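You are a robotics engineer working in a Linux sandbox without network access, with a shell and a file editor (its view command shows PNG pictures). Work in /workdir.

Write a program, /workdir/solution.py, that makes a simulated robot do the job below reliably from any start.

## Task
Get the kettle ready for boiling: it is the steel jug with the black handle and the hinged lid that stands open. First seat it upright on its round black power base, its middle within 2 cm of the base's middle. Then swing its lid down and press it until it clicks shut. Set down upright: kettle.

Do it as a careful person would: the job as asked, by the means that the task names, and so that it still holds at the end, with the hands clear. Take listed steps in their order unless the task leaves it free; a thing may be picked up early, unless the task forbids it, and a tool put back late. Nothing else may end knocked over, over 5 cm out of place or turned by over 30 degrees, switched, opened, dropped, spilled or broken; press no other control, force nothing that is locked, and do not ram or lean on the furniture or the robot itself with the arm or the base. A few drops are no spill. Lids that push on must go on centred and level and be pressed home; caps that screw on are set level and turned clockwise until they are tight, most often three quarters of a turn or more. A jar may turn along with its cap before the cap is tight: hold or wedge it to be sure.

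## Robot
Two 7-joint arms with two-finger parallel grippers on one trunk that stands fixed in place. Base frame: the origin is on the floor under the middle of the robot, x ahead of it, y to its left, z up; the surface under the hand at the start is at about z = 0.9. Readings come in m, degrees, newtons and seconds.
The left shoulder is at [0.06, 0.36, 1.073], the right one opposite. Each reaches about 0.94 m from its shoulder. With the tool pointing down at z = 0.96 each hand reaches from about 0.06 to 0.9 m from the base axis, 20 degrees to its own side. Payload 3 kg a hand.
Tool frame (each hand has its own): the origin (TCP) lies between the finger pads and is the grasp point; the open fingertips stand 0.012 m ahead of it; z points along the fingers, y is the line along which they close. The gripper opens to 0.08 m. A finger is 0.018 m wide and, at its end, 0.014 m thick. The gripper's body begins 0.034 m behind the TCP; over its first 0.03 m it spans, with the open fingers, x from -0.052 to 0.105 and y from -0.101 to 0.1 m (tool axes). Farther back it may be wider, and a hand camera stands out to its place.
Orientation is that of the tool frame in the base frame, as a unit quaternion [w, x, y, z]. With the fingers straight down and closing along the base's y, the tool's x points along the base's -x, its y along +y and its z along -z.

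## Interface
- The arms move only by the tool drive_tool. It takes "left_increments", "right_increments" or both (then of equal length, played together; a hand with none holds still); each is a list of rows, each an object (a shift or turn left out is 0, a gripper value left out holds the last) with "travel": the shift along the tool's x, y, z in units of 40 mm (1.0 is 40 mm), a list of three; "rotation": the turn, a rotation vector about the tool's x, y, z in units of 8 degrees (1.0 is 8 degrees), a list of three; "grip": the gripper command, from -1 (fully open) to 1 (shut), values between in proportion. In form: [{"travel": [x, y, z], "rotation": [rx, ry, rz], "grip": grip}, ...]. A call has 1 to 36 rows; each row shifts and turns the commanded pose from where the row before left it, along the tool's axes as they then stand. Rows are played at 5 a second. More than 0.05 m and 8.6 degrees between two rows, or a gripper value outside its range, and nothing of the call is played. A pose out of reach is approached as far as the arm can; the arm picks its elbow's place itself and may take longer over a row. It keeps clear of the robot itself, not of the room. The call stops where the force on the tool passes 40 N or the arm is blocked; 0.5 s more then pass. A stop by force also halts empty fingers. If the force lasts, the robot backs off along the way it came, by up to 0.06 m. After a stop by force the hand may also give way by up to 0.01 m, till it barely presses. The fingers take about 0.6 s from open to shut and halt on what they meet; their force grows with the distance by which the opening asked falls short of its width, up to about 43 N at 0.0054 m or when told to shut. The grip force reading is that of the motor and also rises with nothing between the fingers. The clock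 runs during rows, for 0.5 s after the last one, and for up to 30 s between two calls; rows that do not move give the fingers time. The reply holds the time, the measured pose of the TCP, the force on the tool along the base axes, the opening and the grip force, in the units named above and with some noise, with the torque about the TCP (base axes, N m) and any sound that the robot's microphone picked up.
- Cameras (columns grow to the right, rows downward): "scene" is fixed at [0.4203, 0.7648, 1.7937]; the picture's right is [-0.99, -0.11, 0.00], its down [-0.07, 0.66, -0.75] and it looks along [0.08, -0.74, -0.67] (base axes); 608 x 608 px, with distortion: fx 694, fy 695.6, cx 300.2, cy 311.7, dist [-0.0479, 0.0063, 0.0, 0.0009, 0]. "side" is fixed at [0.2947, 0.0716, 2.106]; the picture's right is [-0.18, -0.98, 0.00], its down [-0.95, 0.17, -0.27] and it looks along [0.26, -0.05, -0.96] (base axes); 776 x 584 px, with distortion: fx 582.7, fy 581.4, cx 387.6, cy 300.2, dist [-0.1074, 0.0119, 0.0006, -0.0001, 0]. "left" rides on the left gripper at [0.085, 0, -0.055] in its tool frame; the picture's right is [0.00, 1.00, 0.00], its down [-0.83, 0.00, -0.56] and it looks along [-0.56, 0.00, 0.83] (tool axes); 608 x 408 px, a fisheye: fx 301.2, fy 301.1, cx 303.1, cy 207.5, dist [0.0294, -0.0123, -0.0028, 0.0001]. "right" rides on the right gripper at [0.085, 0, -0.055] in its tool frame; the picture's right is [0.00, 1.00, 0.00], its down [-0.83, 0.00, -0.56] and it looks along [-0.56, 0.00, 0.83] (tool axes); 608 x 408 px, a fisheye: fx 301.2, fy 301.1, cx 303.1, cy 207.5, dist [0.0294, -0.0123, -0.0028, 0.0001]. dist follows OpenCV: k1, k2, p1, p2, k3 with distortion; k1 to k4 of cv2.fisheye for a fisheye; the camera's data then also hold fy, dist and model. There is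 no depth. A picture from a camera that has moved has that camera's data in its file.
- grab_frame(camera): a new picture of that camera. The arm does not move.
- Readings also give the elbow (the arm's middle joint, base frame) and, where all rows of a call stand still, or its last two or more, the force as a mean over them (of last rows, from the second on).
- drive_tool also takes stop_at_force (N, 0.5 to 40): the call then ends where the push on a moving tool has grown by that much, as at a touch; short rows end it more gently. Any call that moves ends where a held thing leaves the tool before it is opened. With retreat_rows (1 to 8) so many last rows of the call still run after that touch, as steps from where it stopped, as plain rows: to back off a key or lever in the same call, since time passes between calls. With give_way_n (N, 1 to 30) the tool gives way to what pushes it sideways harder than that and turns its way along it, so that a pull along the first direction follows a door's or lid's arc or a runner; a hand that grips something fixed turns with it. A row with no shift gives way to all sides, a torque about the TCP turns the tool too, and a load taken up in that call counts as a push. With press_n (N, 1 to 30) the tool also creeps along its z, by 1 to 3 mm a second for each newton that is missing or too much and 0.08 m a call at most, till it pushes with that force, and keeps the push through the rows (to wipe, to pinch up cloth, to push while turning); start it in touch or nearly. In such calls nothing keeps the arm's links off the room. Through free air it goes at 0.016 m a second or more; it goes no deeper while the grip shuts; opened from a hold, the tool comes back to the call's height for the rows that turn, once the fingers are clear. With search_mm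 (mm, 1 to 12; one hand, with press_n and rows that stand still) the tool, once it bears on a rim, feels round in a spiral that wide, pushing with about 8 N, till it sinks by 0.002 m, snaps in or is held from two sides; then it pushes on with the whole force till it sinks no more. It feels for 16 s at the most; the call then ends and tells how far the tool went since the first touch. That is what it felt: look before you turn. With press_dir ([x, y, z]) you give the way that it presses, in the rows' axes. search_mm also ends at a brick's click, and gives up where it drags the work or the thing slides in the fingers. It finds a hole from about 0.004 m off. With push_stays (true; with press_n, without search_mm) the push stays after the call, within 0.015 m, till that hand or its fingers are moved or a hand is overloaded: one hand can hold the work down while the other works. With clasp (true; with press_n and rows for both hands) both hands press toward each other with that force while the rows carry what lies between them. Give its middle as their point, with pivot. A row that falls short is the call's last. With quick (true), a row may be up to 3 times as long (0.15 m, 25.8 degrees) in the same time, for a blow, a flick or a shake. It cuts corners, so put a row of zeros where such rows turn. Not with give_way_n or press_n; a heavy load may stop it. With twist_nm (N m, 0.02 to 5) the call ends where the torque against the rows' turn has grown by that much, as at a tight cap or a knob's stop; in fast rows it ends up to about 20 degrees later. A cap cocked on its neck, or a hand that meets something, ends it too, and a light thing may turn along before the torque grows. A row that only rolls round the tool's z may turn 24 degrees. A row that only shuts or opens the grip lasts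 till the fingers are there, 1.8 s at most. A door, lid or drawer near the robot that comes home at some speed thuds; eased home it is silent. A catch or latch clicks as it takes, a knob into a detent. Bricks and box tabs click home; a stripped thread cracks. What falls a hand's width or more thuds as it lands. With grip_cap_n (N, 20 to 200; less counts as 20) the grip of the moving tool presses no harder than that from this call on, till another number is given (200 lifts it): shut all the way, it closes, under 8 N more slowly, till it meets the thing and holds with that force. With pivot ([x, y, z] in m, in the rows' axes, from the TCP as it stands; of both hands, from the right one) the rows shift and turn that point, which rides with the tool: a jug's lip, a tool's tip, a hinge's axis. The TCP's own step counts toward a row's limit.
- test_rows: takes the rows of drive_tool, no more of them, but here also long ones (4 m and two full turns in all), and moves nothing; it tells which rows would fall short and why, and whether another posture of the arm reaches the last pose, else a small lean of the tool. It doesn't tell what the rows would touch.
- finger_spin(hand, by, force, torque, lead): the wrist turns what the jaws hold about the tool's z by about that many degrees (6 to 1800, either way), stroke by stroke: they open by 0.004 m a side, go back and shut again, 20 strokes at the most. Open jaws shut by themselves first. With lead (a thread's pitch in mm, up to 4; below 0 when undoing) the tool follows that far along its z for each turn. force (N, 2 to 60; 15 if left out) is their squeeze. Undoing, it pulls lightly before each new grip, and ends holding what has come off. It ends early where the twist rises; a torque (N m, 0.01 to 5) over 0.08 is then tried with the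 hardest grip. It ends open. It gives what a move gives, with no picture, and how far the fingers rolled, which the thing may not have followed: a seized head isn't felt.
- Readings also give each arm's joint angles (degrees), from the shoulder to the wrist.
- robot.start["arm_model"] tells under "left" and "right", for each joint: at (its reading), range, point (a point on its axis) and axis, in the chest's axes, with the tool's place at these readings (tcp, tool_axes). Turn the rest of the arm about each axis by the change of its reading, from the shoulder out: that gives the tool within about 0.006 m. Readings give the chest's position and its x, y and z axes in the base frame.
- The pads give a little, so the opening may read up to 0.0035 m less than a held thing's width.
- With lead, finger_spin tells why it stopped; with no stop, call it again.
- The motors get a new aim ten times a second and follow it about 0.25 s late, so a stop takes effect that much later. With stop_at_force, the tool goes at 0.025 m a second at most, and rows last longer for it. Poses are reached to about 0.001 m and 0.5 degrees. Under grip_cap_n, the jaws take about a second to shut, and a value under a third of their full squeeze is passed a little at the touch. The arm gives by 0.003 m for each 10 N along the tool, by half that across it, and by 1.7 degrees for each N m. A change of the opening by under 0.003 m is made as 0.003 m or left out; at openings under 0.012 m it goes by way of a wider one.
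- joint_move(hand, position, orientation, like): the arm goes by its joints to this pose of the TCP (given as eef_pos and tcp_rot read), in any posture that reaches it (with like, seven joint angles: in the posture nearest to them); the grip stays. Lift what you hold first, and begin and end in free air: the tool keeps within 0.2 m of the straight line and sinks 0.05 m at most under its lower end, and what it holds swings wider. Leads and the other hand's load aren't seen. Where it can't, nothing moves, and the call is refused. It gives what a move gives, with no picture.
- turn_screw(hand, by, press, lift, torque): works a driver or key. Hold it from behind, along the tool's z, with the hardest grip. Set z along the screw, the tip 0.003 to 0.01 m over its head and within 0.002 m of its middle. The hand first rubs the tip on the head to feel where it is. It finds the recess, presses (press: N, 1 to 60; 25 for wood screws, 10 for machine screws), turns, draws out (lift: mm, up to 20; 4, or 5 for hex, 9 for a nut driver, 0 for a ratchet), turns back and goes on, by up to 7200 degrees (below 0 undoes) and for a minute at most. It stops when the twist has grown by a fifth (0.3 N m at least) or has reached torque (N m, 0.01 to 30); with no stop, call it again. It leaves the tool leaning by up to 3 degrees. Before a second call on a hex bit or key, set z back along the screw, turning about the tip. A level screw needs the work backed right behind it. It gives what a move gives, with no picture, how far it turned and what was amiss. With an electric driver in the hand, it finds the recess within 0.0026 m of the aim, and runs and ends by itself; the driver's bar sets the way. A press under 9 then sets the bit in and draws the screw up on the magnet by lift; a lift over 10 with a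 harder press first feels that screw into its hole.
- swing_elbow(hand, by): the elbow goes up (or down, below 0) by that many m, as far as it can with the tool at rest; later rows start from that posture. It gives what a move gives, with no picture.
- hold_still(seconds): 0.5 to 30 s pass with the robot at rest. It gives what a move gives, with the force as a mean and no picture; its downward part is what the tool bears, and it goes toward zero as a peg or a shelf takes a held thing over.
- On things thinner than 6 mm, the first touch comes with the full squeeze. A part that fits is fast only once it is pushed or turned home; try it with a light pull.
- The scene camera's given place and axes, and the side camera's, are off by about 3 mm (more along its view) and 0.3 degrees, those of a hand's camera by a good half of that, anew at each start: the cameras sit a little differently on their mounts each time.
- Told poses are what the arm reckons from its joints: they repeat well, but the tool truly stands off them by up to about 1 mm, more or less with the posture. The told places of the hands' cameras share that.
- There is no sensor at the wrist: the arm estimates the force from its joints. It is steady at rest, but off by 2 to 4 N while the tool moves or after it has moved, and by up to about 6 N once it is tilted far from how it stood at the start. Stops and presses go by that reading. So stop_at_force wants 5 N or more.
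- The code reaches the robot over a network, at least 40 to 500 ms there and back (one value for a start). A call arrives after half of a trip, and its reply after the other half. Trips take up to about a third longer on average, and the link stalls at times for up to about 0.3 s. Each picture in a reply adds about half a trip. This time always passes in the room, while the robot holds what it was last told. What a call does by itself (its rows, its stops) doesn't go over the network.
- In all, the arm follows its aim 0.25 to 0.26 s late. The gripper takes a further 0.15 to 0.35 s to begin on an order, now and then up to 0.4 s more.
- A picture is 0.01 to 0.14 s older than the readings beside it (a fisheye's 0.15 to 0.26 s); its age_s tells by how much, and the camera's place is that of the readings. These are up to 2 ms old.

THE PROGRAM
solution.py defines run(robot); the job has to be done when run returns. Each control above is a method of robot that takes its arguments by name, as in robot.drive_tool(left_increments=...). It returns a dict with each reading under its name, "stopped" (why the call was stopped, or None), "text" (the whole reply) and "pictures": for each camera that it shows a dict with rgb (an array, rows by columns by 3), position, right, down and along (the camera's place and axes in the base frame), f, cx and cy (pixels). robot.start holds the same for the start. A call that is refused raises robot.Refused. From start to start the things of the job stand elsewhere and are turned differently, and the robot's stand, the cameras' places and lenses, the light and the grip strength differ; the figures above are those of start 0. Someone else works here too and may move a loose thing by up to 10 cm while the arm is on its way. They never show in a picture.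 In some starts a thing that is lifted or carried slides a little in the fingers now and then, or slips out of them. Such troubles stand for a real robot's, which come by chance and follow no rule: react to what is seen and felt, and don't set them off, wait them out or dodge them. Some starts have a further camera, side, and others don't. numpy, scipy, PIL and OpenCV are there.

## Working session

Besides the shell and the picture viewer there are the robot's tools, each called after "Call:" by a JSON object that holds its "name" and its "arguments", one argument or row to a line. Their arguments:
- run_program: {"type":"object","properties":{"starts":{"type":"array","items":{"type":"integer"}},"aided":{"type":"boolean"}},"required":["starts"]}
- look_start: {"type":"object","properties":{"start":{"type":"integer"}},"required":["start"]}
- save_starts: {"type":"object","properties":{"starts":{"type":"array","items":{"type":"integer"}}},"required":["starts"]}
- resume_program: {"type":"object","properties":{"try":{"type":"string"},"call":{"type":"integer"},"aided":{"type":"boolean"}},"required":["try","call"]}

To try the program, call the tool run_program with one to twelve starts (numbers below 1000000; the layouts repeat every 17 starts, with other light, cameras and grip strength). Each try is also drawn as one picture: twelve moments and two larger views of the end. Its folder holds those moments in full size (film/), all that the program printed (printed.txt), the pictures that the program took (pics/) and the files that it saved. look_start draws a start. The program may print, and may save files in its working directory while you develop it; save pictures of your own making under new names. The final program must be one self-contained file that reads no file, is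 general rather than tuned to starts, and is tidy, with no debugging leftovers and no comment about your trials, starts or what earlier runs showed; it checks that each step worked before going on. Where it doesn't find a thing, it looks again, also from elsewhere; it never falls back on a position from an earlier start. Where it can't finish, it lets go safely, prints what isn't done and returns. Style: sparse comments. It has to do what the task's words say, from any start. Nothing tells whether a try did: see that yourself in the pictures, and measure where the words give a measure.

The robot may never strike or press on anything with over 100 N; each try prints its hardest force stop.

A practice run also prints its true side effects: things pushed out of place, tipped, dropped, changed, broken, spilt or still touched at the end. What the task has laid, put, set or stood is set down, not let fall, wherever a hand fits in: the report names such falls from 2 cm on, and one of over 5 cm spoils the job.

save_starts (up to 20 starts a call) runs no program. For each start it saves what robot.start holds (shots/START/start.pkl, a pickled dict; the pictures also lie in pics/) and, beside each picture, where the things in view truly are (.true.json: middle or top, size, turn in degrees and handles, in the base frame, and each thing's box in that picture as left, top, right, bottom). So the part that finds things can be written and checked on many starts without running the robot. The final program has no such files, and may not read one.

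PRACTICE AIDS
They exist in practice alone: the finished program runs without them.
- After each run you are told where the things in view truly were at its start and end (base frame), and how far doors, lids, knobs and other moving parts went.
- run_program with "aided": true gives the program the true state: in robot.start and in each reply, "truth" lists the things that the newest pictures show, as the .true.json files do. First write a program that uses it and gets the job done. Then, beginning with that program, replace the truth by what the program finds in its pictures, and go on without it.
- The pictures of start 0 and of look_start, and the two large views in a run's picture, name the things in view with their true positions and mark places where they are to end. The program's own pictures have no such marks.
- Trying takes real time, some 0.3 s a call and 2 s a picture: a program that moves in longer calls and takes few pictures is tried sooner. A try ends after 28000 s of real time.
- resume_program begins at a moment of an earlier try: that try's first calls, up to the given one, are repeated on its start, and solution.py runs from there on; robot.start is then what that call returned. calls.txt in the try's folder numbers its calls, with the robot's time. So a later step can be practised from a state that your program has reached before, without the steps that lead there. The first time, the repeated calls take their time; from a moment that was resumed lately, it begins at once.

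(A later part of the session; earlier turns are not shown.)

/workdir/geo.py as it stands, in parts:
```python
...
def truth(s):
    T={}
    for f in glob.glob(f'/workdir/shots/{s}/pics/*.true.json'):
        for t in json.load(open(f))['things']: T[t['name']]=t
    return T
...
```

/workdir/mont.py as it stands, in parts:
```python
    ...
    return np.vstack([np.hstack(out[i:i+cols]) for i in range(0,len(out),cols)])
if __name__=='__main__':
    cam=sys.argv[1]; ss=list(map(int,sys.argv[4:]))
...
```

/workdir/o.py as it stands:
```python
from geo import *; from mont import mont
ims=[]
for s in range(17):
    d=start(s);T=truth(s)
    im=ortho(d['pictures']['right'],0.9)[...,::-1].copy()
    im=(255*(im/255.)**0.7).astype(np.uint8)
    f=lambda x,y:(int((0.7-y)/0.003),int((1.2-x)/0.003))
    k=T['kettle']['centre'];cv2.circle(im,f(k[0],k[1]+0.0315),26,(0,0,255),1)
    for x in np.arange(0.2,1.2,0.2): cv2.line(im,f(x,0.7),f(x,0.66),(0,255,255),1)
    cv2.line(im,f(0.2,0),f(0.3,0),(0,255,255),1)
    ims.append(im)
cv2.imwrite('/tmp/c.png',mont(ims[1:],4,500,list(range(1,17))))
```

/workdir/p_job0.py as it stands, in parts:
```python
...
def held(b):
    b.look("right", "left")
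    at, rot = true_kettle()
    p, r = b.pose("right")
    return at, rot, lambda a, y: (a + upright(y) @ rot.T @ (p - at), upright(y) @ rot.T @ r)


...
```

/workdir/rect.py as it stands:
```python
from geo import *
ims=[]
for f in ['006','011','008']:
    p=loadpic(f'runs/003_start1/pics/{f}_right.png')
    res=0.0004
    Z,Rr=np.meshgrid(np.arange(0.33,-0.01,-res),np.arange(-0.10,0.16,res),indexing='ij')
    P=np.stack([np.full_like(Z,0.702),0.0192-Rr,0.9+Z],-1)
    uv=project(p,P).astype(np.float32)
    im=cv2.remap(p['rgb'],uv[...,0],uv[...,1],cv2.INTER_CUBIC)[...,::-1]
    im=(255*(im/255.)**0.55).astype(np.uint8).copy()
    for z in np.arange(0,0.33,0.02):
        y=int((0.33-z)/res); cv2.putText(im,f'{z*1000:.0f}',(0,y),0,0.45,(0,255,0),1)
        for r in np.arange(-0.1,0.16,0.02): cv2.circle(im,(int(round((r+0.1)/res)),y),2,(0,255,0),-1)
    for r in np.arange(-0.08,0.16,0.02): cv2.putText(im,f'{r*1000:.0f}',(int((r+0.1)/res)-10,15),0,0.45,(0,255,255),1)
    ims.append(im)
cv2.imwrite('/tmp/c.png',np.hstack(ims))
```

View /tmp/c.png

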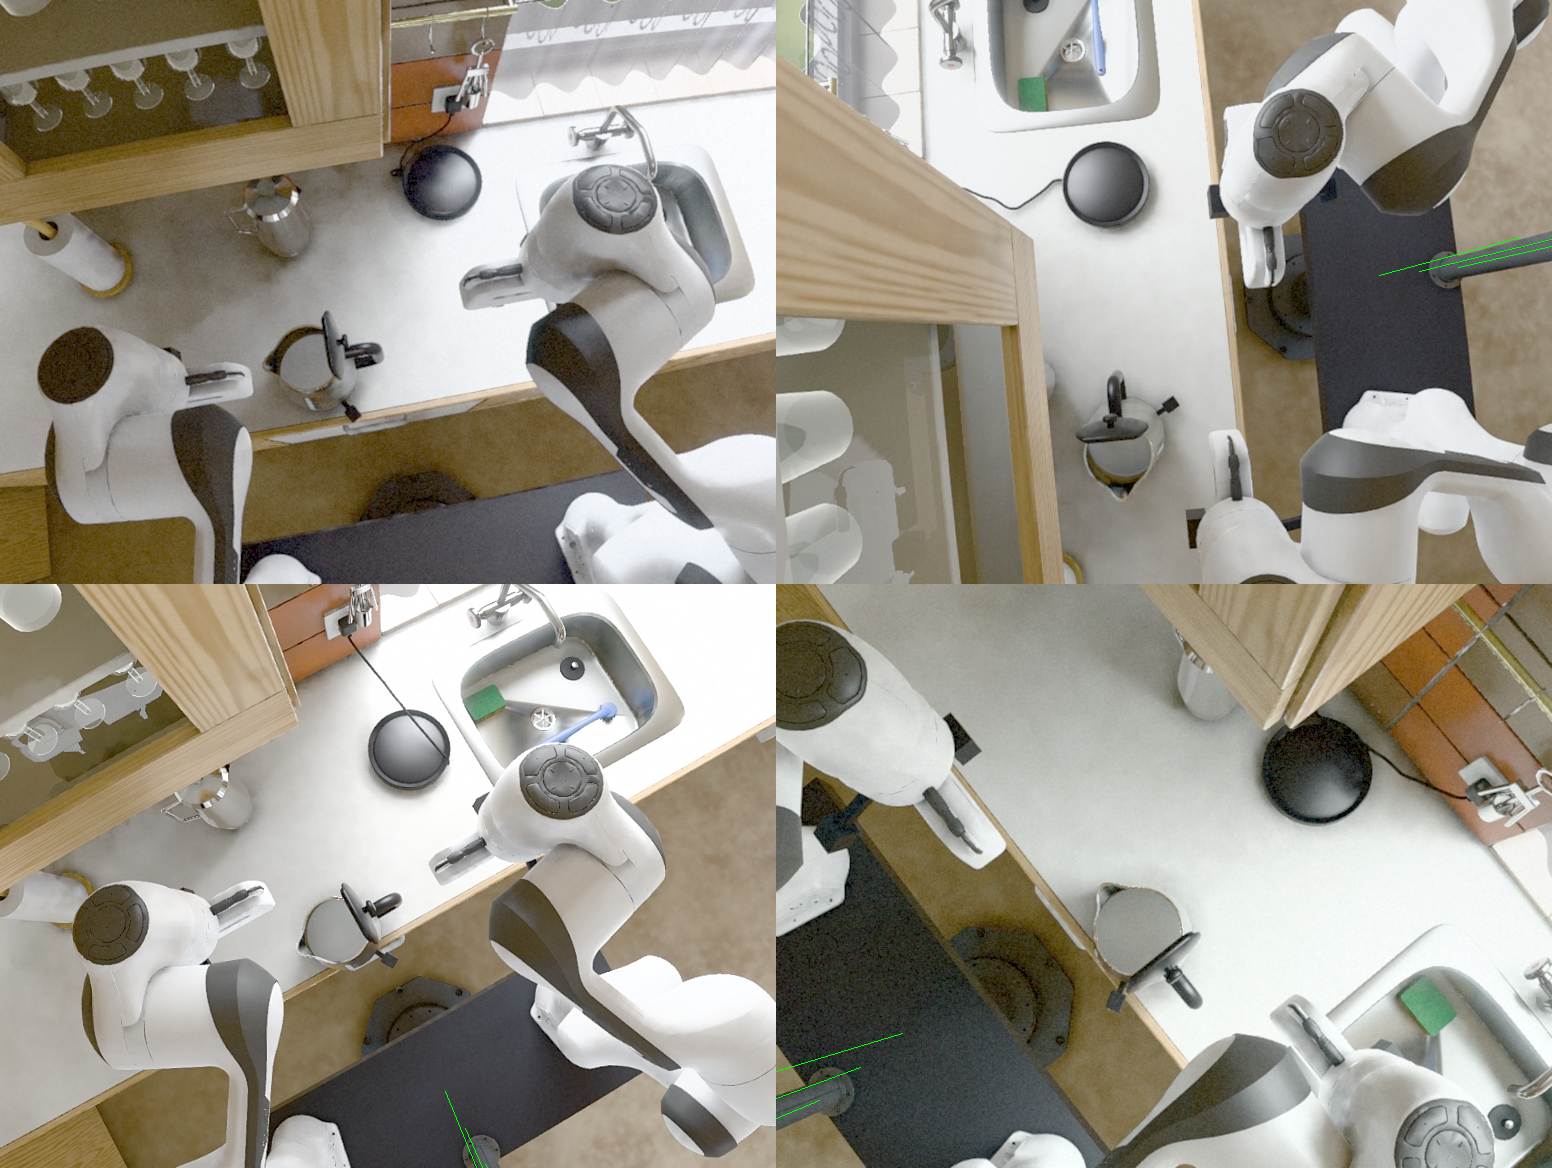

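```bash
cd /workdir && mv p_job0.py cal.py k1.py o.py rect.py dev/ && cat > p_motion.py <<'E'
import cv2
import numpy as np
from scipy.spatial.transform import Rotation

UP = np.array([0.0, 0.0, 1.0])
COUNTER = 0.9


class Setback(Exception):
    """A step did not work; it may be tried again."""


def norm(v):
    return np.linalg.norm(v, axis=-1)


def unit(v):
    return v / (norm(v)[..., None] + 1e-12)


def heading(deg):
    a = np.radians(deg)
    return np.stack([np.cos(a), np.sin(a), np.zeros_like(a)], -1)


def azimuth(v):
    return np.degrees(np.arctan2(v[1], v[0]))


def wrap(deg):
    return (deg + 180) % 360 - 180


def turn(axis, deg):
    return Rotation.from_rotvec(np.asarray(axis, float) * np.radians(deg)).as_matrix()


def angle_between(a, b):
    return np.degrees(Rotation.from_matrix(a.T @ b).magnitude())


def pointing(az, pitch, roll=0):
    """Tool axes for fingers that point along az, pitched down; unrolled, the camera is underneath."""
    level = np.column_stack([-UP, heading(az + 90), heading(az)])
    return turn(heading(az + 90), pitch) @ level @ turn(UP, roll)


def back(pose, by):
    return pose[0] - by * pose[1][:, 2], pose[1]


def at_height(pose, z):
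    return np.array([pose[0][0], pose[0][1], z]), pose[1]


class Arm:
    def __init__(self, start, hand):
        model = start["arm_model"][hand]
        chest, origin = np.array(start["chest axes"]).T, np.array(start["chest position"])
        self.zero = np.array(model["at"])
        self.low, self.high = np.array(model["range"]).T
        self.points = np.array(model["point"]) @ chest.T + origin
        self.axes = unit(np.array(model["axis"]) @ chest.T)
        self.tcp = chest @ np.array(model["tcp"]) + origin
        self.tool = Rotation.from_matrix(chest @ np.array(model["tool_axes"]).T).as_matrix()
        self.shoulder = self.points[0]

    def forward(self, q):
        rot, shift = np.tile(np.eye(3), (len(q), 1, 1)), np.zeros((len(q), 3))
        points, axes = np.empty((len(q), 7, 3)), np.empty((len(q), 7, 3))
        for i in range(7):
            points[:, i], axes[:, i] = rot @ self.points[i] + shift, rot @ self.axes[i]
            rot = rot @ turn(self.axes[i], (q[:, i] - self.zero[i])[:, None])
            shift = points[:, i] - rot @ self.points[i]
        return rot @ self.tcp + shift, rot @ self.tool, points, axes

    def solve(self, poses, wrist):
        """Elbow-up joint angles near the given wrist posture, and the degrees left to the nearest limit."""
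        goal, goal_rot = np.array([p for p, _ in poses]), np.array([r for _, r in poses])
        q = np.array([[self.bearing(p), 0, 0, 120, *wrist] for p in goal])
        free = [0, 1, 3, 4, 5, 6]
        for _ in range(50):
            tcp, rot, points, axes = self.forward(q)
            error = np.hstack([goal - tcp, 0.3 * Rotation.from_matrix(goal_rot @ rot.transpose(0, 2, 1)).as_rotvec()])
            if np.abs(error).max() < 1e-4:
                break
            jac = np.concatenate([np.cross(axes, tcp[:, None] - points), 0.3 * axes], 2)[:, free]
            step = np.degrees(np.linalg.solve(jac @ jac.transpose(0, 2, 1) + 1e-4 * np.eye(6), jac @ error[..., None]))
            q[:, free] += step[..., 0] * np.minimum(1, 15 / (np.abs(step).max(1) + 1e-9))
        margin = np.minimum(q - self.low, self.high - q).min(1)
        # A nearly straight wrist is singular.
        margin = np.minimum(margin, q[:, 5])
        return q, np.where(np.abs(error).max(1) < 1e-3, margin, -90.0)

    def bearing(self, point):
        return azimuth(point - self.shoulder)


class Body:
    def __init__(self, robot):
        self.robot = robot
        self.state = robot.start
        self.heard = ""
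        self.arms = {hand: Arm(robot.start, hand) for hand in ("left", "right")}

    def call(self, control, **args):
        try:
            self.state = getattr(self.robot, control)(**args)
        except self.robot.Refused as why:
            raise Setback(f"{control} was refused: {why}")
        self.heard += self.state["text"]
        debug_call(self, control, args)
        return self.state["stopped"]

    def pose(self, hand="right"):
        w, x, y, z = self.state[hand + "_tcp_rot"]
        return np.array(self.state[hand + "_eef_pos"]), Rotation.from_quat([x, y, z, w]).as_matrix()

    def width(self):
        return self.state["right_grip_width"]

    def rows(self, hand, poses, step, spin):
        at, rot = self.pose(hand)
        rows = []
        for goal, goal_rot in poses:
            swing = Rotation.from_matrix(rot.T @ goal_rot).as_rotvec(degrees=True)
            n = max(1, int(np.ceil(max(norm(goal - at) / step, norm(swing) / spin))))
            for _ in range(n):
                rows.append({"travel": (rot.T @ (goal - at) / n / 0.04).tolist(), "rotation": (swing / n / 8).tolist()})
                rot = rot @ turn(swing / n, 1)
            at = goal
        return rows

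    def drive(self, *poses, hand="right", step=0.03, spin=7.0, **options):
        """Drives through the poses; returns why it was stopped, or None."""
        rows = self.rows(hand, poses, step, spin)
        for i in range(0, len(rows), 36):
            stopped = self.call("drive_tool", **{hand + "_increments": rows[i:i + 36]}, **options)
            if stopped:
                break
        debug_move(self, hand, poses[-1])
        return stopped

    def go(self, *poses, hand="right", **options):
        stopped = self.drive(*poses, hand=hand, **options)
        at, rot = self.pose(hand)
        if stopped or norm(at - poses[-1][0]) > 0.012 or angle_between(rot, poses[-1][1]) > 6:
            raise Setback(f"the {hand} hand did not arrive ({stopped or 'out of reach'})")

    def swing(self, pose, wrist):
        like = self.arms["right"].solve([pose], wrist)[0][0]
        x, y, z, w = Rotation.from_matrix(pose[1]).as_quat()
        stopped = self.call("joint_move", hand="right", position=pose[0].tolist(), orientation=[w, x, y, z], like=like.tolist())
        debug_move(self, "right", pose)
        if stopped:
            raise Setback(f"the arm did not change its posture ({stopped})")

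    def grip(self, width):
        self.call("drive_tool", right_increments=[{"grip": 1 - width / 0.04}] * 2)
        return self.width()

    def force(self):
        self.call("hold_still", seconds=0.5)
        return np.array(self.state["right_wrist_force"])

    def picture(self, camera):
        return debug_pic(self.robot.grab_frame(camera=camera), camera)


# The kettle's frame: origin in the middle of its foot, x toward the handle.
HINGE = np.array([0.062, 0.0, 0.199])
LID_OPEN = 82.0


class Kettle:
    def __init__(self, at, rot, lid=LID_OPEN):
        self.at, self.rot, self.lid = np.array(at, float), rot, lid
        self.yaw = azimuth(rot[:, 0])
        self.tilt = np.degrees(np.arccos(min(1.0, rot[2, 2])))

    def point(self, local):
        return self.at + np.asarray(local) @ self.rot.T

    def lid_frame(self, angle):
        return self.point(HINGE), self.rot @ turn([0, 1, 0], angle)


def standing(at, yaw, lid=LID_OPEN):
    return Kettle(at, turn(UP, yaw), lid)


E
cat > p_debug.py <<'E'
import json, sys
np.set_printoptions(precision=4, suppress=True, linewidth=200)
LOG = []
TRUTH = {}
QUIET = False
def dprint(*a):
    if not QUIET: print(*a)
def debug_call(b, control, args):
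    s = b.state
    extra = [l[:150] for l in s['text'].split('\n') if l and not l.startswith(('t:', 'left_', 'right_', 'chest', 'right joints', 'left joints'))]
    if extra or s['stopped']: dprint('      !', control, s['stopped'], extra)
    if control == 'hold_still' or (control == 'drive_tool' and all('travel' not in r for k in args if k.endswith('increments') for r in args[k])):
        dprint('     ', control[:4], s['t'], 'F', s['right_wrist_force'], 'w', s['right_grip_width'], s['right_grasp_force'])
def _stage():
    f = sys._getframe(2); names = []
    while f:
        if type(f.f_locals.get('self')).__name__ == 'Job' and not f.f_code.co_name.startswith('<'): names.append(f.f_code.co_name)
        f = f.f_back
    return '<'.join(names[:2])
def debug_move(b, h, goal):
    p, R = b.pose(h); s = b.state; q = np.array(s[h + '_joint angles']); A = b.arms[h]
    dprint(' ', h[0], _stage(), s['t'], np.round(p, 3), 'e %.0f %.0f' % (1000 * norm(p - goal[0]), angle_between(R, goal[1])),
          'F', np.round(s[h + '_wrist_force']).astype(int), 'q', ','.join('%.0f' % v for v in q))
def debug_pic(r, name):
    p = r['pictures'][name]
    for t in r.get('truth', []): TRUTH[t['name']] = t
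    if not QUIET:
        LOG.append({'cam': name, 'stage': _stage(), 'truth': [t for t in r.get('truth', []) if 'kettle' in t['name'] or 'jug' in t['name']],
                    'state': {k: v for k, v in r.items() if k.startswith(('left_', 'right_')) or k == 't'}})
        json.dump(LOG, open('log.json', 'w'))
    return p
def true_kettle(T):
    k, l = T['kettle'], T['kettle lid']
    c, h = np.array(k['centre']), np.array(k['handles'][0])
    y = unit(np.array(l['axis']))
    M = np.array([[0.0312, 0, 0.098], [0.1245, 0, 0.113], [0.0612, 0, 0.199], [0.0612, 0.15, 0.199]])
    W = np.array([c, h, l['pivot'], np.array(l['pivot']) + 0.15 * y])
    R = Rotation.align_vectors(W - W.mean(0), M - M.mean(0))[0].as_matrix()
    return Kettle(W.mean(0) - R @ M.mean(0), R, l['now'])
def true_base(T):
    b = T['kettle base']
    return np.array([b['centre'][0], b['centre'][1], COUNTER])
def show(k):
    return '%s yaw %.1f tilt %.1f lid %.0f' % (np.round(k.at, 4), k.yaw, k.tilt, k.lid)


E
cat > p_truth.py <<'E'
class Eyes:
    def __init__(self, body):
        self.body = body
        self.fixed = [c for c in ("scene", "side") if c in body.robot.start["pictures"]]
        for t in body.robot.start.get('truth', []): TRUTH[t['name']] = t

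    def look(self, *cameras):
        return [self.body.picture(c) for c in cameras]

    def kettle(self, views, guess=None, free=False):
        k = self.body.robot.kettle if hasattr(self.body.robot, 'fake') else true_kettle(TRUTH)
        dprint('  TRUE kettle', show(k))
        return k

    def base(self, views):
        b = self.body.robot.base if hasattr(self.body.robot, 'fake') else true_base(TRUTH)
        dprint('  TRUE base', b)
        return b


E
cat > p_job.py <<'E'
SEAT = 0.014
SLANT = 55
READY = np.array([0.42, -0.2, 1.36])
# Beyond this x the hand stays low, under any wall cabinet.
OPEN_ROOM = 0.48
DOWN_WRIST, GRIP_WRIST, PUSH_WRIST = (0, 90, -30), (-125, 45, 50), (0, 40, -180)


def bar_grip(kettle):
    """Level fingers, slanted across the handle's top bar, so that the pads bear the kettle's tipping moment."""
    return kettle.point([0.089, 0, 0.179]), kettle.rot @ pointing(180 - SLANT, 0, -90)


def pinch(kettle, pitch):
    height = np.interp(pitch, [45, 78], [0.135, 0.156])
    return kettle.point([0.126, 0, height]), kettle.rot @ pointing(180, pitch)


def apart(a, b):
    return max(norm(a.at - b.at), norm(a.point([0.12, 0, 0.18]) - b.point([0.12, 0, 0.18])))


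class Job:
    def __init__(self, robot):
        self.body = Body(robot)
        self.eyes = Eyes(self.body)
        self.arm = self.body.arms["right"]
        self.kettle = self.base = None
        self.wrist = DOWN_WRIST
        self.way_out = []
        self.hold = None

    # Getting about

    def watch(self, target, clearance=0.3):
        at = np.array([np.clip(target[0] - 0.2, 0.3, 0.45), max(target[1] + clearance, 0.16), 1.35])
        sight = target + 0.1 * UP - at
        pitch = np.degrees(np.arctan2(-sight[2], norm(sight[:2]))) + 34
        self.body.go((at, pointing(np.clip(azimuth(sight), -80, 20), min(90, pitch))), hand="left")

    def ready_pose(self, wrist):
        az = self.arm.bearing(READY)
        return READY, {DOWN_WRIST: pointing(az + 30, 75), GRIP_WRIST: pointing(az - 45, 0, -90), PUSH_WRIST: pointing(az, 45, 180)}[wrist]

    def withdraw(self):
        """Leaves by the way that the hand came."""
        if self.way_out:
            self.body.go(*self.way_out)
            self.way_out = []

    def posture(self, wrist):
        self.withdraw()
        if wrist != self.wrist:
            self.body.go(self.ready_pose(self.wrist))
            self.body.swing(self.ready_pose(wrist), wrist)
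            self.wrist = wrist

    def entry(self, pose, lane):
        """Poses from above down to the given one, which stay out from under the cabinets."""
        run = max(0.0, (pose[0][0] - OPEN_ROOM) / max(lane[0], 0.5))
        mouth = pose[0] - lane * run, pose[1]
        return [at_height(mouth, 1.33), at_height(mouth, min(1.2, pose[0][2] + run)), pose] if run > 0 else [at_height(mouth, 1.33), pose]

    def see_kettle(self):
        self.kettle = self.eyes.kettle(self.eyes.look("right", "left"), self.kettle)
        return self.kettle

    def unmoved(self, limit):
        before = self.kettle
        if apart(self.see_kettle(), before) > limit:
            raise Setback("the kettle has been moved")
        return self.kettle

    def grip_margins(self, at):
        """Handle directions for a kettle at this place, and how easy the arm finds each."""
        yaws = self.arm.bearing(at) - 180 + SLANT - np.arange(5, 70, 2.5)
        poses = [back(bar_grip(standing(at, yaw)), by) for by in (0, 0.08) for yaw in yaws]
        return yaws, self.arm.solve(poses, GRIP_WRIST)[1].reshape(2, -1).min(0)

    def easy_yaw(self, at):
        yaws, margins = self.grip_margins(at)
        return yaws[np.argmax(np.minimum(margins, 22))]

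    def handle_faces_arm(self):
        yaws, margins = self.grip_margins(self.kettle.at)
        return np.interp(yaws[0] + wrap(self.kettle.yaw - yaws[0]), yaws[::-1], margins[::-1], -90, -90) > 8

    # Steps

    def turn_kettle(self):
        body, kettle = self.body, self.kettle
        by = wrap(self.easy_yaw(kettle.at) - kettle.yaw)
        by = np.clip(1.1 * by, -80, 80)

        def arc(kettle, pitch):
            return [pinch(standing(kettle.at + [0.01 * s, 0, 0], kettle.yaw + s * by), pitch) for s in np.linspace(0, 1, int(abs(by) / 3) + 2)]

        pitches = (45, 55, 65, 78)
        margins = [self.arm.solve([back(p, d) for p in arc(kettle, pitch)[::3] + arc(kettle, pitch)[-1:] for d in (0, 0.1)], DOWN_WRIST)[1].min() for pitch in pitches]
        pitch = pitches[np.argmax(np.minimum(margins, 18))]
        dprint('turn by %.0f pitch %d' % (by, pitch), np.round(margins))

        def way_in(kettle):
            at, rot = pinch(kettle, pitch)
            clear = at - 0.05 * rot[:, 2] + 0.05 * kettle.rot[:, 0], rot
            return self.entry(clear, heading(self.arm.bearing(kettle.at)))

        self.posture(DOWN_WRIST)
        body.grip(0.08)
        body.go(way_in(kettle)[0])
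        way = way_in(self.unmoved(0.03))
        self.way_out = way[::-1]
        body.go(*way[1:])
        pose = pinch(self.unmoved(0.03), pitch)
        self.way_out.insert(0, back(pose, 0.05))
        body.go(back(pose, 0.05))
        body.go(pinch(self.unmoved(0.02), pitch), step=0.01, stop_at_force=10)
        if not 0.015 < body.grip(0) < 0.03:
            raise Setback("the fingers missed the handle")
        poses = arc(self.kettle, pitch)
        self.kettle = standing(self.kettle.at, self.kettle.yaw + by)
        self.way_out = [back(poses[-1], 0.05)] + way_in(self.kettle)[::-1]
        body.go(*poses[1:])
        body.grip(0.08)
        self.withdraw()
        self.see_kettle()

    def take(self):
        body = self.body

        def way_in(kettle):
            pose = back(bar_grip(kettle), 0.08)
            return self.entry(pose, pose[1][:, 2])

        self.posture(GRIP_WRIST)
        body.grip(0.05)
        way = way_in(self.kettle)
        body.go(self.overhead(way[0]))
        way = way_in(self.unmoved(0.03))
        self.way_out = [*way[:0:-1], self.overhead(way[0])]
        body.go(*way[1:])
        pose = bar_grip(self.unmoved(0.025))
        body.go(back(pose, 0.05), step=0.015)
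        pose = bar_grip(self.unmoved(0.015))
        body.go(back(pose, 0.04), pose, step=0.01, stop_at_force=10)
        self.empty = body.force()[2]
        if not 0.018 < body.grip(0) < 0.033:
            raise Setback("the fingers missed the handle")
        self.hold = self.in_hand(self.kettle)
        body.go(self.carrying(self.kettle.at + 0.02 * UP, self.kettle.yaw), step=0.004)
        self.check_hold()

    def overhead(self, pose):
        at, rot = pose
        return at, pointing(min(azimuth(rot[:, 2]), self.arm.bearing(at) - 35), 0, -90)

    def in_hand(self, kettle):
        at, rot = self.body.pose()
        return kettle.rot.T @ (at - kettle.at), kettle.rot.T @ rot

    def carrying(self, at, yaw):
        return at + turn(UP, yaw) @ self.hold[0], turn(UP, yaw) @ self.hold[1]

    def carried(self):
        at, rot = self.body.pose()
        rot = rot @ self.hold[1].T
        return Kettle(at - rot @ self.hold[0], rot)

    def load(self):
        return self.empty - self.body.force()[2]

    def check_hold(self):
        load = self.load()
        views = self.eyes.look("right", "left")
        self.kettle = self.eyes.kettle(views, self.carried(), free=True)
        if self.body.width() < 0.015 or load < 4:
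            raise Setback("the kettle has slipped")
        self.hold = self.in_hand(self.kettle)
        return views

    def carry(self):
        body = self.body
        start, base = self.kettle, self.base
        goal = self.easy_yaw(base)
        lane = min(0.53, base[0])
        near = base - 0.2 * unit(np.array([base[0] - lane, -0.05, 0]))
        corners = [start.at, [min(start.at[0], lane), start.at[1] - 0.03, 0], [min(lane, near[0]), near[1] + 0.03, 0], near]
        poses = []
        for corner in corners:
            at = np.array([corner[0], corner[1], COUNTER + 0.015])
            poses.append(self.carrying(at, self.easy_yaw(at) if len(poses) else start.yaw))
        body.go(*poses, step=0.015, spin=3)
        self.watch(base, 0.36)
        views = self.check_hold()
        base = self.base = self.eyes.base(views + self.eyes.look(*self.eyes.fixed))
        body.go(self.carrying(near + 0.035 * UP, goal), self.carrying(base + 0.035 * UP, goal), step=0.012, spin=3)
        views = self.check_hold()
        base = self.base = self.eyes.base(views + self.eyes.look(*self.eyes.fixed))
        body.go(self.carrying(base + 0.028 * UP, goal), step=0.005, spin=2)
        for z in (0.022, 0.018, 0.015, 0.012, 0.009):
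            body.go(self.carrying(base + z * UP, goal), step=0.002)
            if self.load() < 2:
                break
        self.let_go()

    def let_go(self):
        self.kettle, self.hold = self.carried(), None
        self.body.grip(0.05)
        pose = back(self.body.pose(), 0.08)
        way = self.entry(pose, pose[1][:, 2])
        self.body.go(pose, step=0.012)
        self.way_out = [*way[:0:-1], self.overhead(way[0])]
        self.see_kettle()

    def push_pose(self, angle, gap, pitch):
        tool = pointing(self.arm.bearing(self.kettle.at), pitch, 180)
        hinge, lid = self.kettle.lid_frame(angle)
        normal, knob = lid[:, 2], hinge + lid @ [-0.074, 0, 0.031]
        reach = np.abs(normal @ tool[:, :2]) @ [0.009, 0.008]
        return knob + normal * (gap + reach) - 0.012 * tool[:, 2], tool

    def close_lid(self):
        body = self.body
        pitches = (55, 48, 41, 35, 30)
        margins = self.arm.solve([self.push_pose(0, -0.01, p) for p in pitches], PUSH_WRIST)[1]
        pitch = pitches[np.argmax(np.minimum(margins, 60))]
        if self.kettle.at[0] > 0.75: pitch = min(pitch, 38)
        dprint('pitch', pitch, np.round(margins))
        self.posture(PUSH_WRIST)
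        body.grip(0)
        lane = heading(self.arm.bearing(self.kettle.at))
        way = self.entry(self.push_pose(LID_OPEN, 0.06, pitch), lane)
        self.way_out = way[::-1]
        body.go(*way)
        self.see_kettle()
        body.go(self.push_pose(LID_OPEN, 0.015, pitch), step=0.01)
        for a0, a1 in ((82, 60), (60, 35), (35, 20), (20, 10), (10, 5)):
            body.go(*[self.push_pose(a, 0, pitch) for a in np.linspace(a0, a1, 5)], step=0.01)
            body.force()
            self.eyes.kettle(self.eyes.look("left", "right"))
        body.heard = ""
        for gap in (0.003, 0.0, -0.002, -0.004, -0.006, -0.008, -0.01):
            stopped = body.drive(self.push_pose(0, gap, pitch), step=0.002)
            body.force()
            self.eyes.kettle(self.eyes.look("left"))
            if stopped or "click" in body.heard:
                break
        body.go(self.push_pose(0, 0.04, pitch), step=0.01)
        body.go(self.way_out.pop(0))
        self.see_kettle()
        self.withdraw()
        self.see_kettle()

    def work(self):
        views = list(self.body.robot.start["pictures"].values())
        self.kettle, self.base = self.eyes.kettle(views), self.eyes.base(views)
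        self.watch(self.kettle.at)
        if not self.handle_faces_arm():
            self.turn_kettle()
        self.take()
        self.carry()
        self.close_lid()


def run(robot):
    job = Job(robot)
    try:
        job.work()
    except Setback as why:
        print("Not done:", why)
E
cat > build.sh <<'E'
#!/bin/bash
cd /workdir; cat p_motion.py p_debug.py p_$1.py p_job.py > solution.py; python -c "import ast;ast.parse(open('solution.py').read())"
E
chmod +x build.sh; ./build.sh truth
python - <<'E'
from geo import *
np.set_printoptions(precision=3,suppress=True)
ref=None
for s in range(17):
    T=truth(s)
    if ref is None: ref={}; [ref.update({n:np.array(t['centre'])}) for n,t in T.items()]
    d=[np.array(t['centre'])-ref[n] for n,t in T.items() if n in ref and 'kettle' not in n]
    print(s,np.median(d,0) if d else None,len(d))
print({n:v for n,v in ref.items()})
E
```

```text
0 [0. 0. 0.] 1
1 [ 0.051 -0.45   0.   ] 1
2 None 0
3 None 0
4 [ 0.051 -0.4    0.   ] 1
5 None 0
6 [-0.045 -0.382  0.   ] 1
7 [ 0.001 -0.35   0.   ] 1
8 [ 0.004 -0.169  0.   ] 1
9 [-0.045 -0.332  0.   ] 1
10 None 0
11 [-0.097 -0.289  0.   ] 1
12 [ 0.001 -0.4    0.   ] 1
13 None 0
14 [ 0.005 -0.282  0.   ] 1
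15 [ 0.055 -0.332  0.   ] 1
16 [-0.049 -0.45   0.   ] 1
{'kettle': array([0.49 , 0.149, 0.998]), 'kettle base': array([ 0.868, -0.157,  0.911]), 'kettle lid': array([0.491, 0.128, 1.156]), 'snaps glass': array([0.799, 0.44 , 1.509])}
```

```bash
cd /workdir && python - <<'E'
from geo import *
np.set_printoptions(precision=3,suppress=True)
ref={'vacuum jug stopper':np.array([0.8,0.205]),'tap spout':None}
A={}
for s in range(17):
    T=truth(s)
    print(s,{n:np.array(t['centre'][:2]) for n,t in T.items() if n in('vacuum jug stopper','tap spout','corkscrew','last sliding hook')}, [n for n in T if 'kettle' not in n][:6])
E
```

```text
0 {} ['snaps glass']
1 {} ['snaps glass']
2 {'vacuum jug stopper': array([0.8  , 0.155]), 'last sliding hook': array([ 0.947, -0.26 ]), 'corkscrew': array([ 0.937, -0.26 ])} ['vacuum jug stopper', 'seventh sliding hook', 'last sliding hook', 'corkscrew', 'sixth sliding hook']
3 {} ['glass cupboard door']
4 {} ['snaps glass']
5 {'last sliding hook': array([ 0.947, -0.31 ]), 'corkscrew': array([ 0.937, -0.31 ])} ['last sliding hook', 'corkscrew', 'right corkscrew wing']
6 {'vacuum jug stopper': array([0.75 , 0.105])} ['snaps glass', 'vacuum jug stopper', 'glass cupboard door', 'water glass', 'seventh sliding hook', 'pot holder ring']
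7 {'vacuum jug stopper': array([0.8  , 0.205])} ['snaps glass', 'vacuum jug stopper', 'beer glass', 'mug']
8 {'vacuum jug stopper': array([0.8  , 0.105])} ['snaps glass', 'vacuum jug stopper', 'glass cupboard door']
9 {} ['snaps glass', 'glass cupboard door']
10 {} []
11 {'vacuum jug stopper': array([0.7  , 0.055]), 'last sliding hook': array([ 0.847, -0.36 ])} ['snaps glass', 'vacuum jug stopper', 'beer glass', 'mug', 'seventh sliding hook', 'vacuum jug']
12 {} ['snaps glass']
13 {'vacuum jug stopper': array([0.75 , 0.155])} ['vacuum jug stopper']
14 {'vacuum jug stopper': array([0.8  , 0.205])} ['snaps glass', 'vacuum jug stopper', 'glass cupboard door']
15 {'vacuum jug stopper': array([0.85 , 0.155])} ['snaps glass', 'vacuum jug stopper']
16 {'last sliding hook': array([ 0.897, -0.31 ]), 'corkscrew': array([ 0.887, -0.31 ]), 'tap spout': array([ 0.787, -0.64 ]), 'vacuum jug stopper': array([0.75 , 0.105])} ['snaps glass', 'last sliding hook', 'corkscrew', 'tap spout', 'right corkscrew wing', 'vacuum jug stopper']
```

```bash
cd /workdir && cat > fake.py <<'E'
import sys,os
os.environ['OMP_NUM_THREADS']='1';os.environ['OPENBLAS_NUM_THREADS']='1'
import numpy as np
from scipy.spatial.transform import Rotation
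import geo
G={}
exec(compile(''.join(open(f).read() for f in('p_motion.py','p_debug.py','p_truth.py','p_job.py')),'all','exec'),G)
unit,turn,UP,standing,heading,norm=[G[k] for k in 'unit turn UP standing heading norm'.split()]
SHIFT={0:(0,0),1:(.05,-.1),2:(0,-.05),3:(0,0),4:(.05,-.05),5:(0,-.1),6:(-.05,-.1),7:(0,0),8:(0,-.1),9:(-.05,-.05),10:(0,0),11:(-.1,-.15),12:(0,-.05),13:(-.05,-.05),14:(0,0),15:(.05,-.05),16:(-.05,-.1)}
def fk(A,q):
    R=np.eye(3);t=np.zeros(3);P=np.empty((7,3));X=P.copy()
    d=np.radians(q-A.zero)[:,None,None];Rs=np.eye(3)+np.sin(d)*A.K+(1-np.cos(d))*A.K2
    for i in range(7):
        P[i]=R@A.points[i]+t;X[i]=R@A.axes[i];R=R@Rs[i];t=P[i]-R@A.points[i]
    return R@A.tcp+t,R@A.tool,P,X
def ikstep(A,q,p,R,n=3):
    for it in range(n):
        t,M,P,X=fk(A,q);E=R@M.T
        e=np.r_[p-t,0.15*np.array([E[2,1]-E[1,2],E[0,2]-E[2,0],E[1,0]-E[0,1]])]
        if np.abs(e).max()<2e-4: break
        J=np.hstack([np.cross(X,t-P),0.3*X]).T
        dq=np.degrees(J.T@np.linalg.solve(J@J.T+1e-4*np.eye(6),e))
        q=np.clip(q+dq*min(1,10/np.abs(dq).max()),A.low,A.high)
    return q
def seg(a,b,r,n): return np.c_[np.linspace(a,b,n),np.full(n,r)]
def spheres(A,q,hand):
    t,R,P,X=fk(A,q);z=R[:,2];s=1 if hand=='right' else -1
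    top=P[6]-0.107*z
    return np.vstack([seg(P[0],P[2],.065,5),seg(P[3]-X[3]*.06,P[3]+X[3]*.06,.06,2),seg(P[3],P[4],.06,6),seg(P[4],P[4]+s*X[5]*.08,.052,2),seg(top-z*.035,P[6]-z*.01,.048,4)]),t,R
def boxd(P,lo,hi):
    d=np.maximum(np.array(lo)-P,P-np.array(hi));return norm(np.maximum(d,0))+np.minimum(d.max(-1),0)
HB=[((-.032,-.101,-.1),(.032,.101,-.034)),((-.052,-.02,-.075),(.105,.02,-.034))]
HP=np.array([[x,y,z] for lo,hi in HB for x in np.linspace(lo[0],hi[0],3) for y in np.linspace(lo[1],hi[1],4) for z in(lo[2],hi[2])]+[[0,0,.012]])
a=np.arange(0,360,12.)
BODY=np.vstack([heading(a)*np.interp(z,[.015,.196],[.078,.063])+UP*z for z in np.linspace(0,.196,12)]+[heading(np.array([-60.]*2))*[[.1],[.115]]+UP*.03])
HC=np.array([(62,178),(80,180),(100,181),(113,176),(122,166),(126,152),(127,130),(128,110),(129,90),(130,70),(126,55),(115,44),(78,35)])/1000;HC=np.c_[HC[:,0],0*HC[:,0],HC[:,1]]
LID=np.vstack([heading(a)*r+[-.06,0,h] for r,h in((.06,.006),(.03,.014))]+[[[-.076,0,.03]]])
class Refused(Exception): pass
class Fake:
    fake=True;Refused=Refused
    def __init__(s,n,rng=None):
        S=geo.start(n);T=geo.truth(n);s.n=n
        s.A={h:G['Arm'](S,h) for h in('left','right')}
        for A in s.A.values(): A.K=np.array([np.cross(np.eye(3),a) for a in A.axes]);A.K2=A.K@A.K
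        s.q={h:np.array(S[h+'_joint angles']) for h in s.A};s.w=.08;s.t=0
        s.kettle=standing(np.array(T['kettle']['centre'])+[0,.0312,-.098],-90.);s.base=np.array([*T['kettle base']['centre'][:2],.9])
        s.o=np.array([*SHIFT[n%17],0]);s.held=None;s.worst={};s.moves=[];s.rng=rng
        if rng is not None:
            for _ in range(1000):
                k=s.kettle.at+heading(np.array(rng.uniform(0,360)))*rng.uniform(.05,.1);b=s.base+heading(np.array(rng.uniform(0,360)))*rng.uniform(0,.1)
                j=np.array([.8,.205,.9])+s.o
                if k[0]-s.o[0]>.44 and norm(k-j)>.15 and norm(k-[0,.12,0]-j)>.08 and norm(k-b)>.2 and norm(k-[0,.07,0]-b)>.16 and b[0]-s.o[0]<.9 and b[1]-s.o[1]>-.25 and norm(b-j)>.16 and norm(b[:2]-[.06,-.36])<.92: break
            s.kettle=standing(k,-90+rng.uniform(-15,15));s.base=b
        s.start=dict(S);s.start.update(s.reply());s.start['pictures']=S['pictures']
    def reply(s,text=''):
        r={'t':round(s.t,1),'text':text,'stopped':None,'pictures':dict.fromkeys(['left','right','scene','side'])}
        for h in s.A:
            t,R,_,_=fk(s.A[h],s.q[h]);x,y,z,w=Rotation.from_matrix(R).as_quat()
            r.update({h+'_eef_pos':t,h+'_tcp_rot':[w,x,y,z],h+'_joint angles':s.q[h],h+'_wrist_force':[0,0,0.],h+'_grip_width':s.w,h+'_grasp_force':0})
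        floor=.9145 if norm((s.kettle.at-s.base)[:2])<.05 else .9005
        if s.held and s.kettle.at[2]>floor: r['right_wrist_force']=[0,0,-14.]
        return r
    def note(s,name,v):
        if v<s.worst.get(name,(9e9,))[0]: s.worst[name]=(round(float(v),3),s.stage,round(s.t))
    def check(s,hand):
        SP={h:spheres(s.A[h],s.q[h],h) for h in s.A}
        sp,t,R=SP[hand];A=s.A[hand];q=s.q[hand]
        if s.held and hand=='right': r=R@s.held[1].T;s.kettle=G['Kettle'](t-r@s.held[0],r)
        k=s.kettle
        al=np.vstack([sp,np.c_[t+HP@R.T,np.zeros(len(HP))]]);P=al[:,:3]-s.o;r=al[:,3]
        s.note('joint',np.minimum(q-A.low,A.high-q).min()/1000);s.note('q6',abs(q[5])/1000 if s.stage[:7]!='posture' else 1)
        s.note('cab',min((boxd(P,(.71,.02,1.376),(1.1,2,2.3))-r).min(),(boxd(P,(.66,.02,1.44),(1.1,2,2.3))-r).min()))
        s.note('counter',(boxd(P,(.39,-2,0),(1.1,2,.9))-r).min())
        s.note('wall',min((boxd(P,(.99,-2,0),(1.1,2,2))-r).min(),(boxd(P,(.91,-.25,1.03),(1,-.16,1.33))-r).min(),(boxd(P,(.76,-.56,.9),(.95,-.45,1.15))-r).min()))
        jug=lambda P:np.maximum(norm(P[:,:2]-[.8,.205])-.052,P[:,2]-1.155)
        s.note('jug',(jug(P)-r).min())
        s.note('post',(norm(al[:,:2]-[-.16,0])-.03-r).min())
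        o='left' if hand=='right' else 'right';sp2,t2,R2=SP[o];al2=np.vstack([sp2,np.c_[t2+HP@R2.T,np.zeros(len(HP))]])
        s.note('arms',(norm(al[:,None,:3]-al2[None,:,:3])-r[:,None]-al2[None,:,3]).min())
        own=np.array([[.06,-.36 if hand=='right' else .36,z] for z in(.85,.95,1.073)])
        s.note('self',(norm(al[10:,None,:3]-own)-r[10:,None]-.1).min())
        h,L=k.lid_frame(k.lid);KP=np.vstack([k.point(BODY),h+LID@L.T]);HPt=k.point(HC)
        if s.held: s.note('kjug',jug(KP-s.o).min());s.note('kbase',max(norm((k.at-s.base)[:2])-.168,k.at[2]-.923) if norm((k.at-s.base)[:2])>.01 else 1);s.note('edge',k.at[0]-s.o[0]-.39)
        AP=np.vstack([KP,HPt]);rr=np.r_[np.zeros(len(KP)),np.full(len(HPt),.0113)]
        d=(norm(sp[:,None,:3]-AP)-sp[:,3:]-rr).min();Q=(AP-t)@R
        d=min(d,*[(boxd(Q,*b)-rr).min() for b in HB]);s.note('k_'+s.stage.split('<')[0][:5],d)
        if hand=='right':
            if s.stage.startswith('close_lid') and s.w<.01:
                tip=(t+.012*R[:,2]-h)@k.rot
                if norm(tip)<.095: k.lid=max(0,min(k.lid,np.degrees(np.arctan2(tip[2],-tip[0]))-27))
            else:
                Q[:,1]=np.abs(Q[:,1]);s.note('fing',(boxd(Q,(-.009,s.w/2,-.034),(.009,s.w/2+.014,.012))-rr).min() if s.w>.04 else 1)
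    def drive_tool(s,left_increments=None,right_increments=None,**kw):
        s.stage=G['_stage']();text=''
        for hand,rows in(('left',left_increments),('right',right_increments)):
            if not rows: continue
            assert len(rows)<=36
            A=s.A[hand];p,R,_,_=fk(A,s.q[hand])
            for row in rows:
                s.t+=.2
                if 'grip' in row and hand=='right':
                    s.w=(1-row['grip'])*.04;s.held=None
                    if s.w<.02 and (norm(s.kettle.point(HC)-p).min()<.015):
                        s.w=.024;s.held=(s.kettle.rot.T@(p-s.kettle.at),s.kettle.rot.T@R)
                if 'travel' not in row: continue
                d=R@np.array(row['travel'])*.04;rv=np.array(row['rotation'])*8
                assert norm(d)<.05 and norm(rv)<8.6
                q0=s.q[hand];p=p+d;R=R@turn(rv,1);s.q[hand]=ikstep(A,q0,p,R,8)
                s.note('speed',(60-np.abs(s.q[hand]-q0).max())/1000)
                s.check(hand)
        s.t+=.8
        if s.kettle.lid<1: text='click'
        return s.reply(text)
    def joint_move(s,hand,position,orientation,like):
        s.stage=G['_stage']();w,x,y,z=orientation;A=s.A[hand]
        q=ikstep(A,np.array(like),np.array(position),Rotation.from_quat([x,y,z,w]).as_matrix(),30);q0=s.q[hand]
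        for u in np.linspace(0,1,25):
            s.q[hand]=q0+u*(q-q0);s.check(hand);s.note('jm',.2-norm(fk(A,s.q[hand])[0]-position))
        s.t+=4;return s.reply()
    def hold_still(s,seconds): s.t+=seconds;return s.reply()
    def grab_frame(s,camera): s.t+=.4;return s.reply()
LIM={'joint':.006,'q6':.008,'cab':.03,'counter':.03,'wall':.03,'jug':.03,'post':.05,'arms':.06,'self':.03,'kjug':.03,'kbase':.005,'edge':.04,'fing':.005,'speed':.025,'jm':0}
def one(a):
    n,seed=a;G['QUIET']=True
    f=Fake(n,None if seed is None else np.random.default_rng(seed));k0=f.kettle
    import io,contextlib
    o=io.StringIO()
    with contextlib.redirect_stdout(o): G['run'](f)
    bad={k:v for k,v in f.worst.items() if v[0]<LIM.get(k,.006)}
    return f"{n} {seed} K{np.round(k0.at[:2],2)} B{np.round(f.base[:2],2)} t={f.t:.0f} lid={f.kettle.lid:.0f} {o.getvalue().strip()[:150]} {bad}"
if __name__=='__main__':
    if sys.argv[1]=='v':
        f=Fake(int(sys.argv[2]),np.random.default_rng(int(sys.argv[3])) if len(sys.argv)>3 else None);G['json']=type('J',(),{'dump':lambda *a:0});G['run'](f);print(f.worst)
    else:
        from multiprocessing import Pool
        jobs=[(n,None) for n in range(17)] if sys.argv[1]=='all' else [(i%17,i) for i in range(int(sys.argv[1]),int(sys.argv[2]))]
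        for r in Pool(2).imap(one,jobs): print(r)
E
time python fake.py all; rm -f log.json
```

```text
0 None K[0.49 0.18] B[ 0.87 -0.16] t=126 lid=0  {'joint': (0.0, 'close_lid<work', 96), 'q6': (0.006, 'withdraw<close_lid', 123), 'wall': (0.001, 'close_lid<work', 118), 'k_turn_': (0.003, 'turn_kettle<work', 18), 'k_take': (-0.0, 'take<work', 45), 'k_carry': (-0.0, 'carry<work', 74)}
1 None K[0.7  0.02] B[ 0.83 -0.27] t=129 lid=0  {'q6': (0.006, 'close_lid<work', 96), 'k_turn_': (0.003, 'turn_kettle<work', 20), 'k_take': (-0.0, 'take<work', 48), 'k_carry': (-0.0, 'carry<work', 77)}
2 None K[0.58 0.08] B[ 0.76 -0.29] t=124 lid=0  {'q6': (0.002, 'close_lid<work', 114), 'k_turn_': (0.003, 'turn_kettle<work', 19), 'k_take': (-0.0, 'take<work', 46), 'k_carry': (-0.0, 'carry<work', 74)}
3 None K[0.62 0.28] B[ 0.61 -0.23] t=122 lid=1  {'k_turn_': (0.003, 'turn_kettle<work', 19), 'k_take': (-0.0, 'take<work', 48), 'k_carry': (-0.0, 'carry<work', 77)}
4 None K[0.62 0.26] B[ 0.95 -0.15] t=134 lid=0  {'joint': (0.0, 'close_lid<work', 101), 'q6': (0.006, 'close_lid<work', 100), 'wall': (-0.007, 'close_lid<work', 121), 'k_turn_': (0.003, 'turn_kettle<work', 19), 'k_take': (-0.0, 'take<work', 48), 'k_carry': (-0.0, 'carry<work', 80)}
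5 None K[ 0.46 -0.14] B[ 0.85 -0.11] t=125 lid=0  {'joint': (0.001, 'close_lid<work', 93), 'q6': (0.006, 'withdraw<close_lid', 122), 'arms': (0.036, 'take<work', 36), 'k_turn_': (0.004, 'turn_kettle<work', 22), 'k_take': (-0.0, 'take<work', 48), 'k_carry': (-0.0, 'carry<work', 73)}
6 None K[0.4  0.12] B[ 0.85 -0.17] t=126 lid=0  {'joint': (0.003, 'close_lid<work', 96), 'q6': (0.006, 'withdraw<close_lid', 122), 'wall': (-0.003, 'close_lid<work', 118), 'k_turn_': (0.003, 'turn_kettle<work', 19), 'k_take': (-0.0, 'take<work', 47), 'k_carry': (-0.0, 'carry<work', 74)}
7 None K[0.52 0.25] B[ 0.81 -0.07] t=126 lid=0  {'joint': (0.005, 'close_lid<work', 97), 'q6': (0.006, 'withdraw<close_lid', 122), 'k_turn_': (0.003, 'turn_kettle<work', 18), 'k_take': (-0.0, 'take<work', 47), 'k_carry': (-0.0, 'carry<work', 74)}
8 None K[0.44 0.02] B[ 0.72 -0.3 ] t=120 lid=1  {'joint': (0.004, 'carry<work', 59), 'self': (0.021, 'carry<work', 59), 'k_turn_': (0.004, 'turn_kettle<work', 20), 'k_take': (-0.0, 'take<work', 47), 'k_carry': (-0.0, 'carry<work', 73)}
9 None K[0.49 0.16] B[ 0.74 -0.04] t=117 lid=1  {'cab': (0.013, 'close_lid<work', 110), 'k_turn_': (0.003, 'turn_kettle<work', 18), 'k_take': (-0.0, 'take<work', 46), 'k_carry': (-0.0, 'carry<work', 69)}
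10 None K[0.65 0.32] B[ 0.81 -0.06] t=129 lid=0  {'joint': (0.005, 'close_lid<work', 101), 'q6': (0.006, 'withdraw<close_lid', 125), 'jug': (-0.004, 'turn_kettle<work', 16), 'k_turn_': (0.003, 'turn_kettle<work', 19), 'k_take': (-0.0, 'take<work', 48), 'k_carry': (-0.0, 'carry<work', 77)}
11 None K[0.5  0.17] B[ 0.73 -0.24] t=122 lid=1  {'cab': (0.017, 'turn_kettle<work', 7), 'k_turn_': (0.003, 'turn_kettle<work', 18), 'k_take': (-0.0, 'take<work', 45), 'k_carry': (-0.0, 'carry<work', 74)}
12 None K[0.57 0.27] B[ 0.72 -0.28] t=125 lid=1  {'joint': (0.004, 'carry<work', 64), 'self': (0.019, 'carry<work', 64), 'k_turn_': (0.003, 'turn_kettle<work', 19), 'k_take': (-0.0, 'take<work', 47), 'k_carry': (-0.0, 'carry<work', 78)}
13 None K[ 0.52 -0.13] B[ 0.76 -0.3 ] t=123 lid=0  {'q6': (0.002, 'close_lid<work', 111), 'arms': (0.02, 'take<work', 36), 'k_turn_': (0.004, 'turn_kettle<work', 22), 'k_take': (-0.0, 'take<work', 48), 'k_carry': (-0.0, 'carry<work', 73)}
14 None K[0.63 0.24] B[ 0.85 -0.  ] t=128 lid=0  {'joint': (0.0, 'close_lid<work', 95), 'q6': (0.006, 'close_lid<work', 94), 'k_turn_': (0.003, 'turn_kettle<work', 19), 'kjug': (0.029, 'turn_kettle<work', 19), 'k_take': (-0.0, 'take<work', 48), 'k_carry': (-0.0, 'carry<work', 75)}
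15 None K[0.5 0.2] B[ 0.88 -0.23] t=130 lid=0  {'joint': (0.0, 'close_lid<work', 99), 'q6': (0.006, 'withdraw<close_lid', 126), 'k_turn_': (0.003, 'turn_kettle<work', 18), 'k_take': (-0.0, 'take<work', 46), 'k_carry': (-0.0, 'carry<work', 77)}
16 None K[ 0.5  -0.11] B[ 0.79 -0.27] t=124 lid=0  {'q6': (0.005, 'close_lid<work', 114), 'wall': (0.027, 'close_lid<work', 112), 'arms': (0.028, 'take<work', 36), 'k_turn_': (0.004, 'turn_kettle<work', 22), 'k_take': (-0.0, 'take<work', 48), 'k_carry': (-0.0, 'carry<work', 73)}
real	0m5.684s
user	0m9.856s
sys	0m0.243s
```

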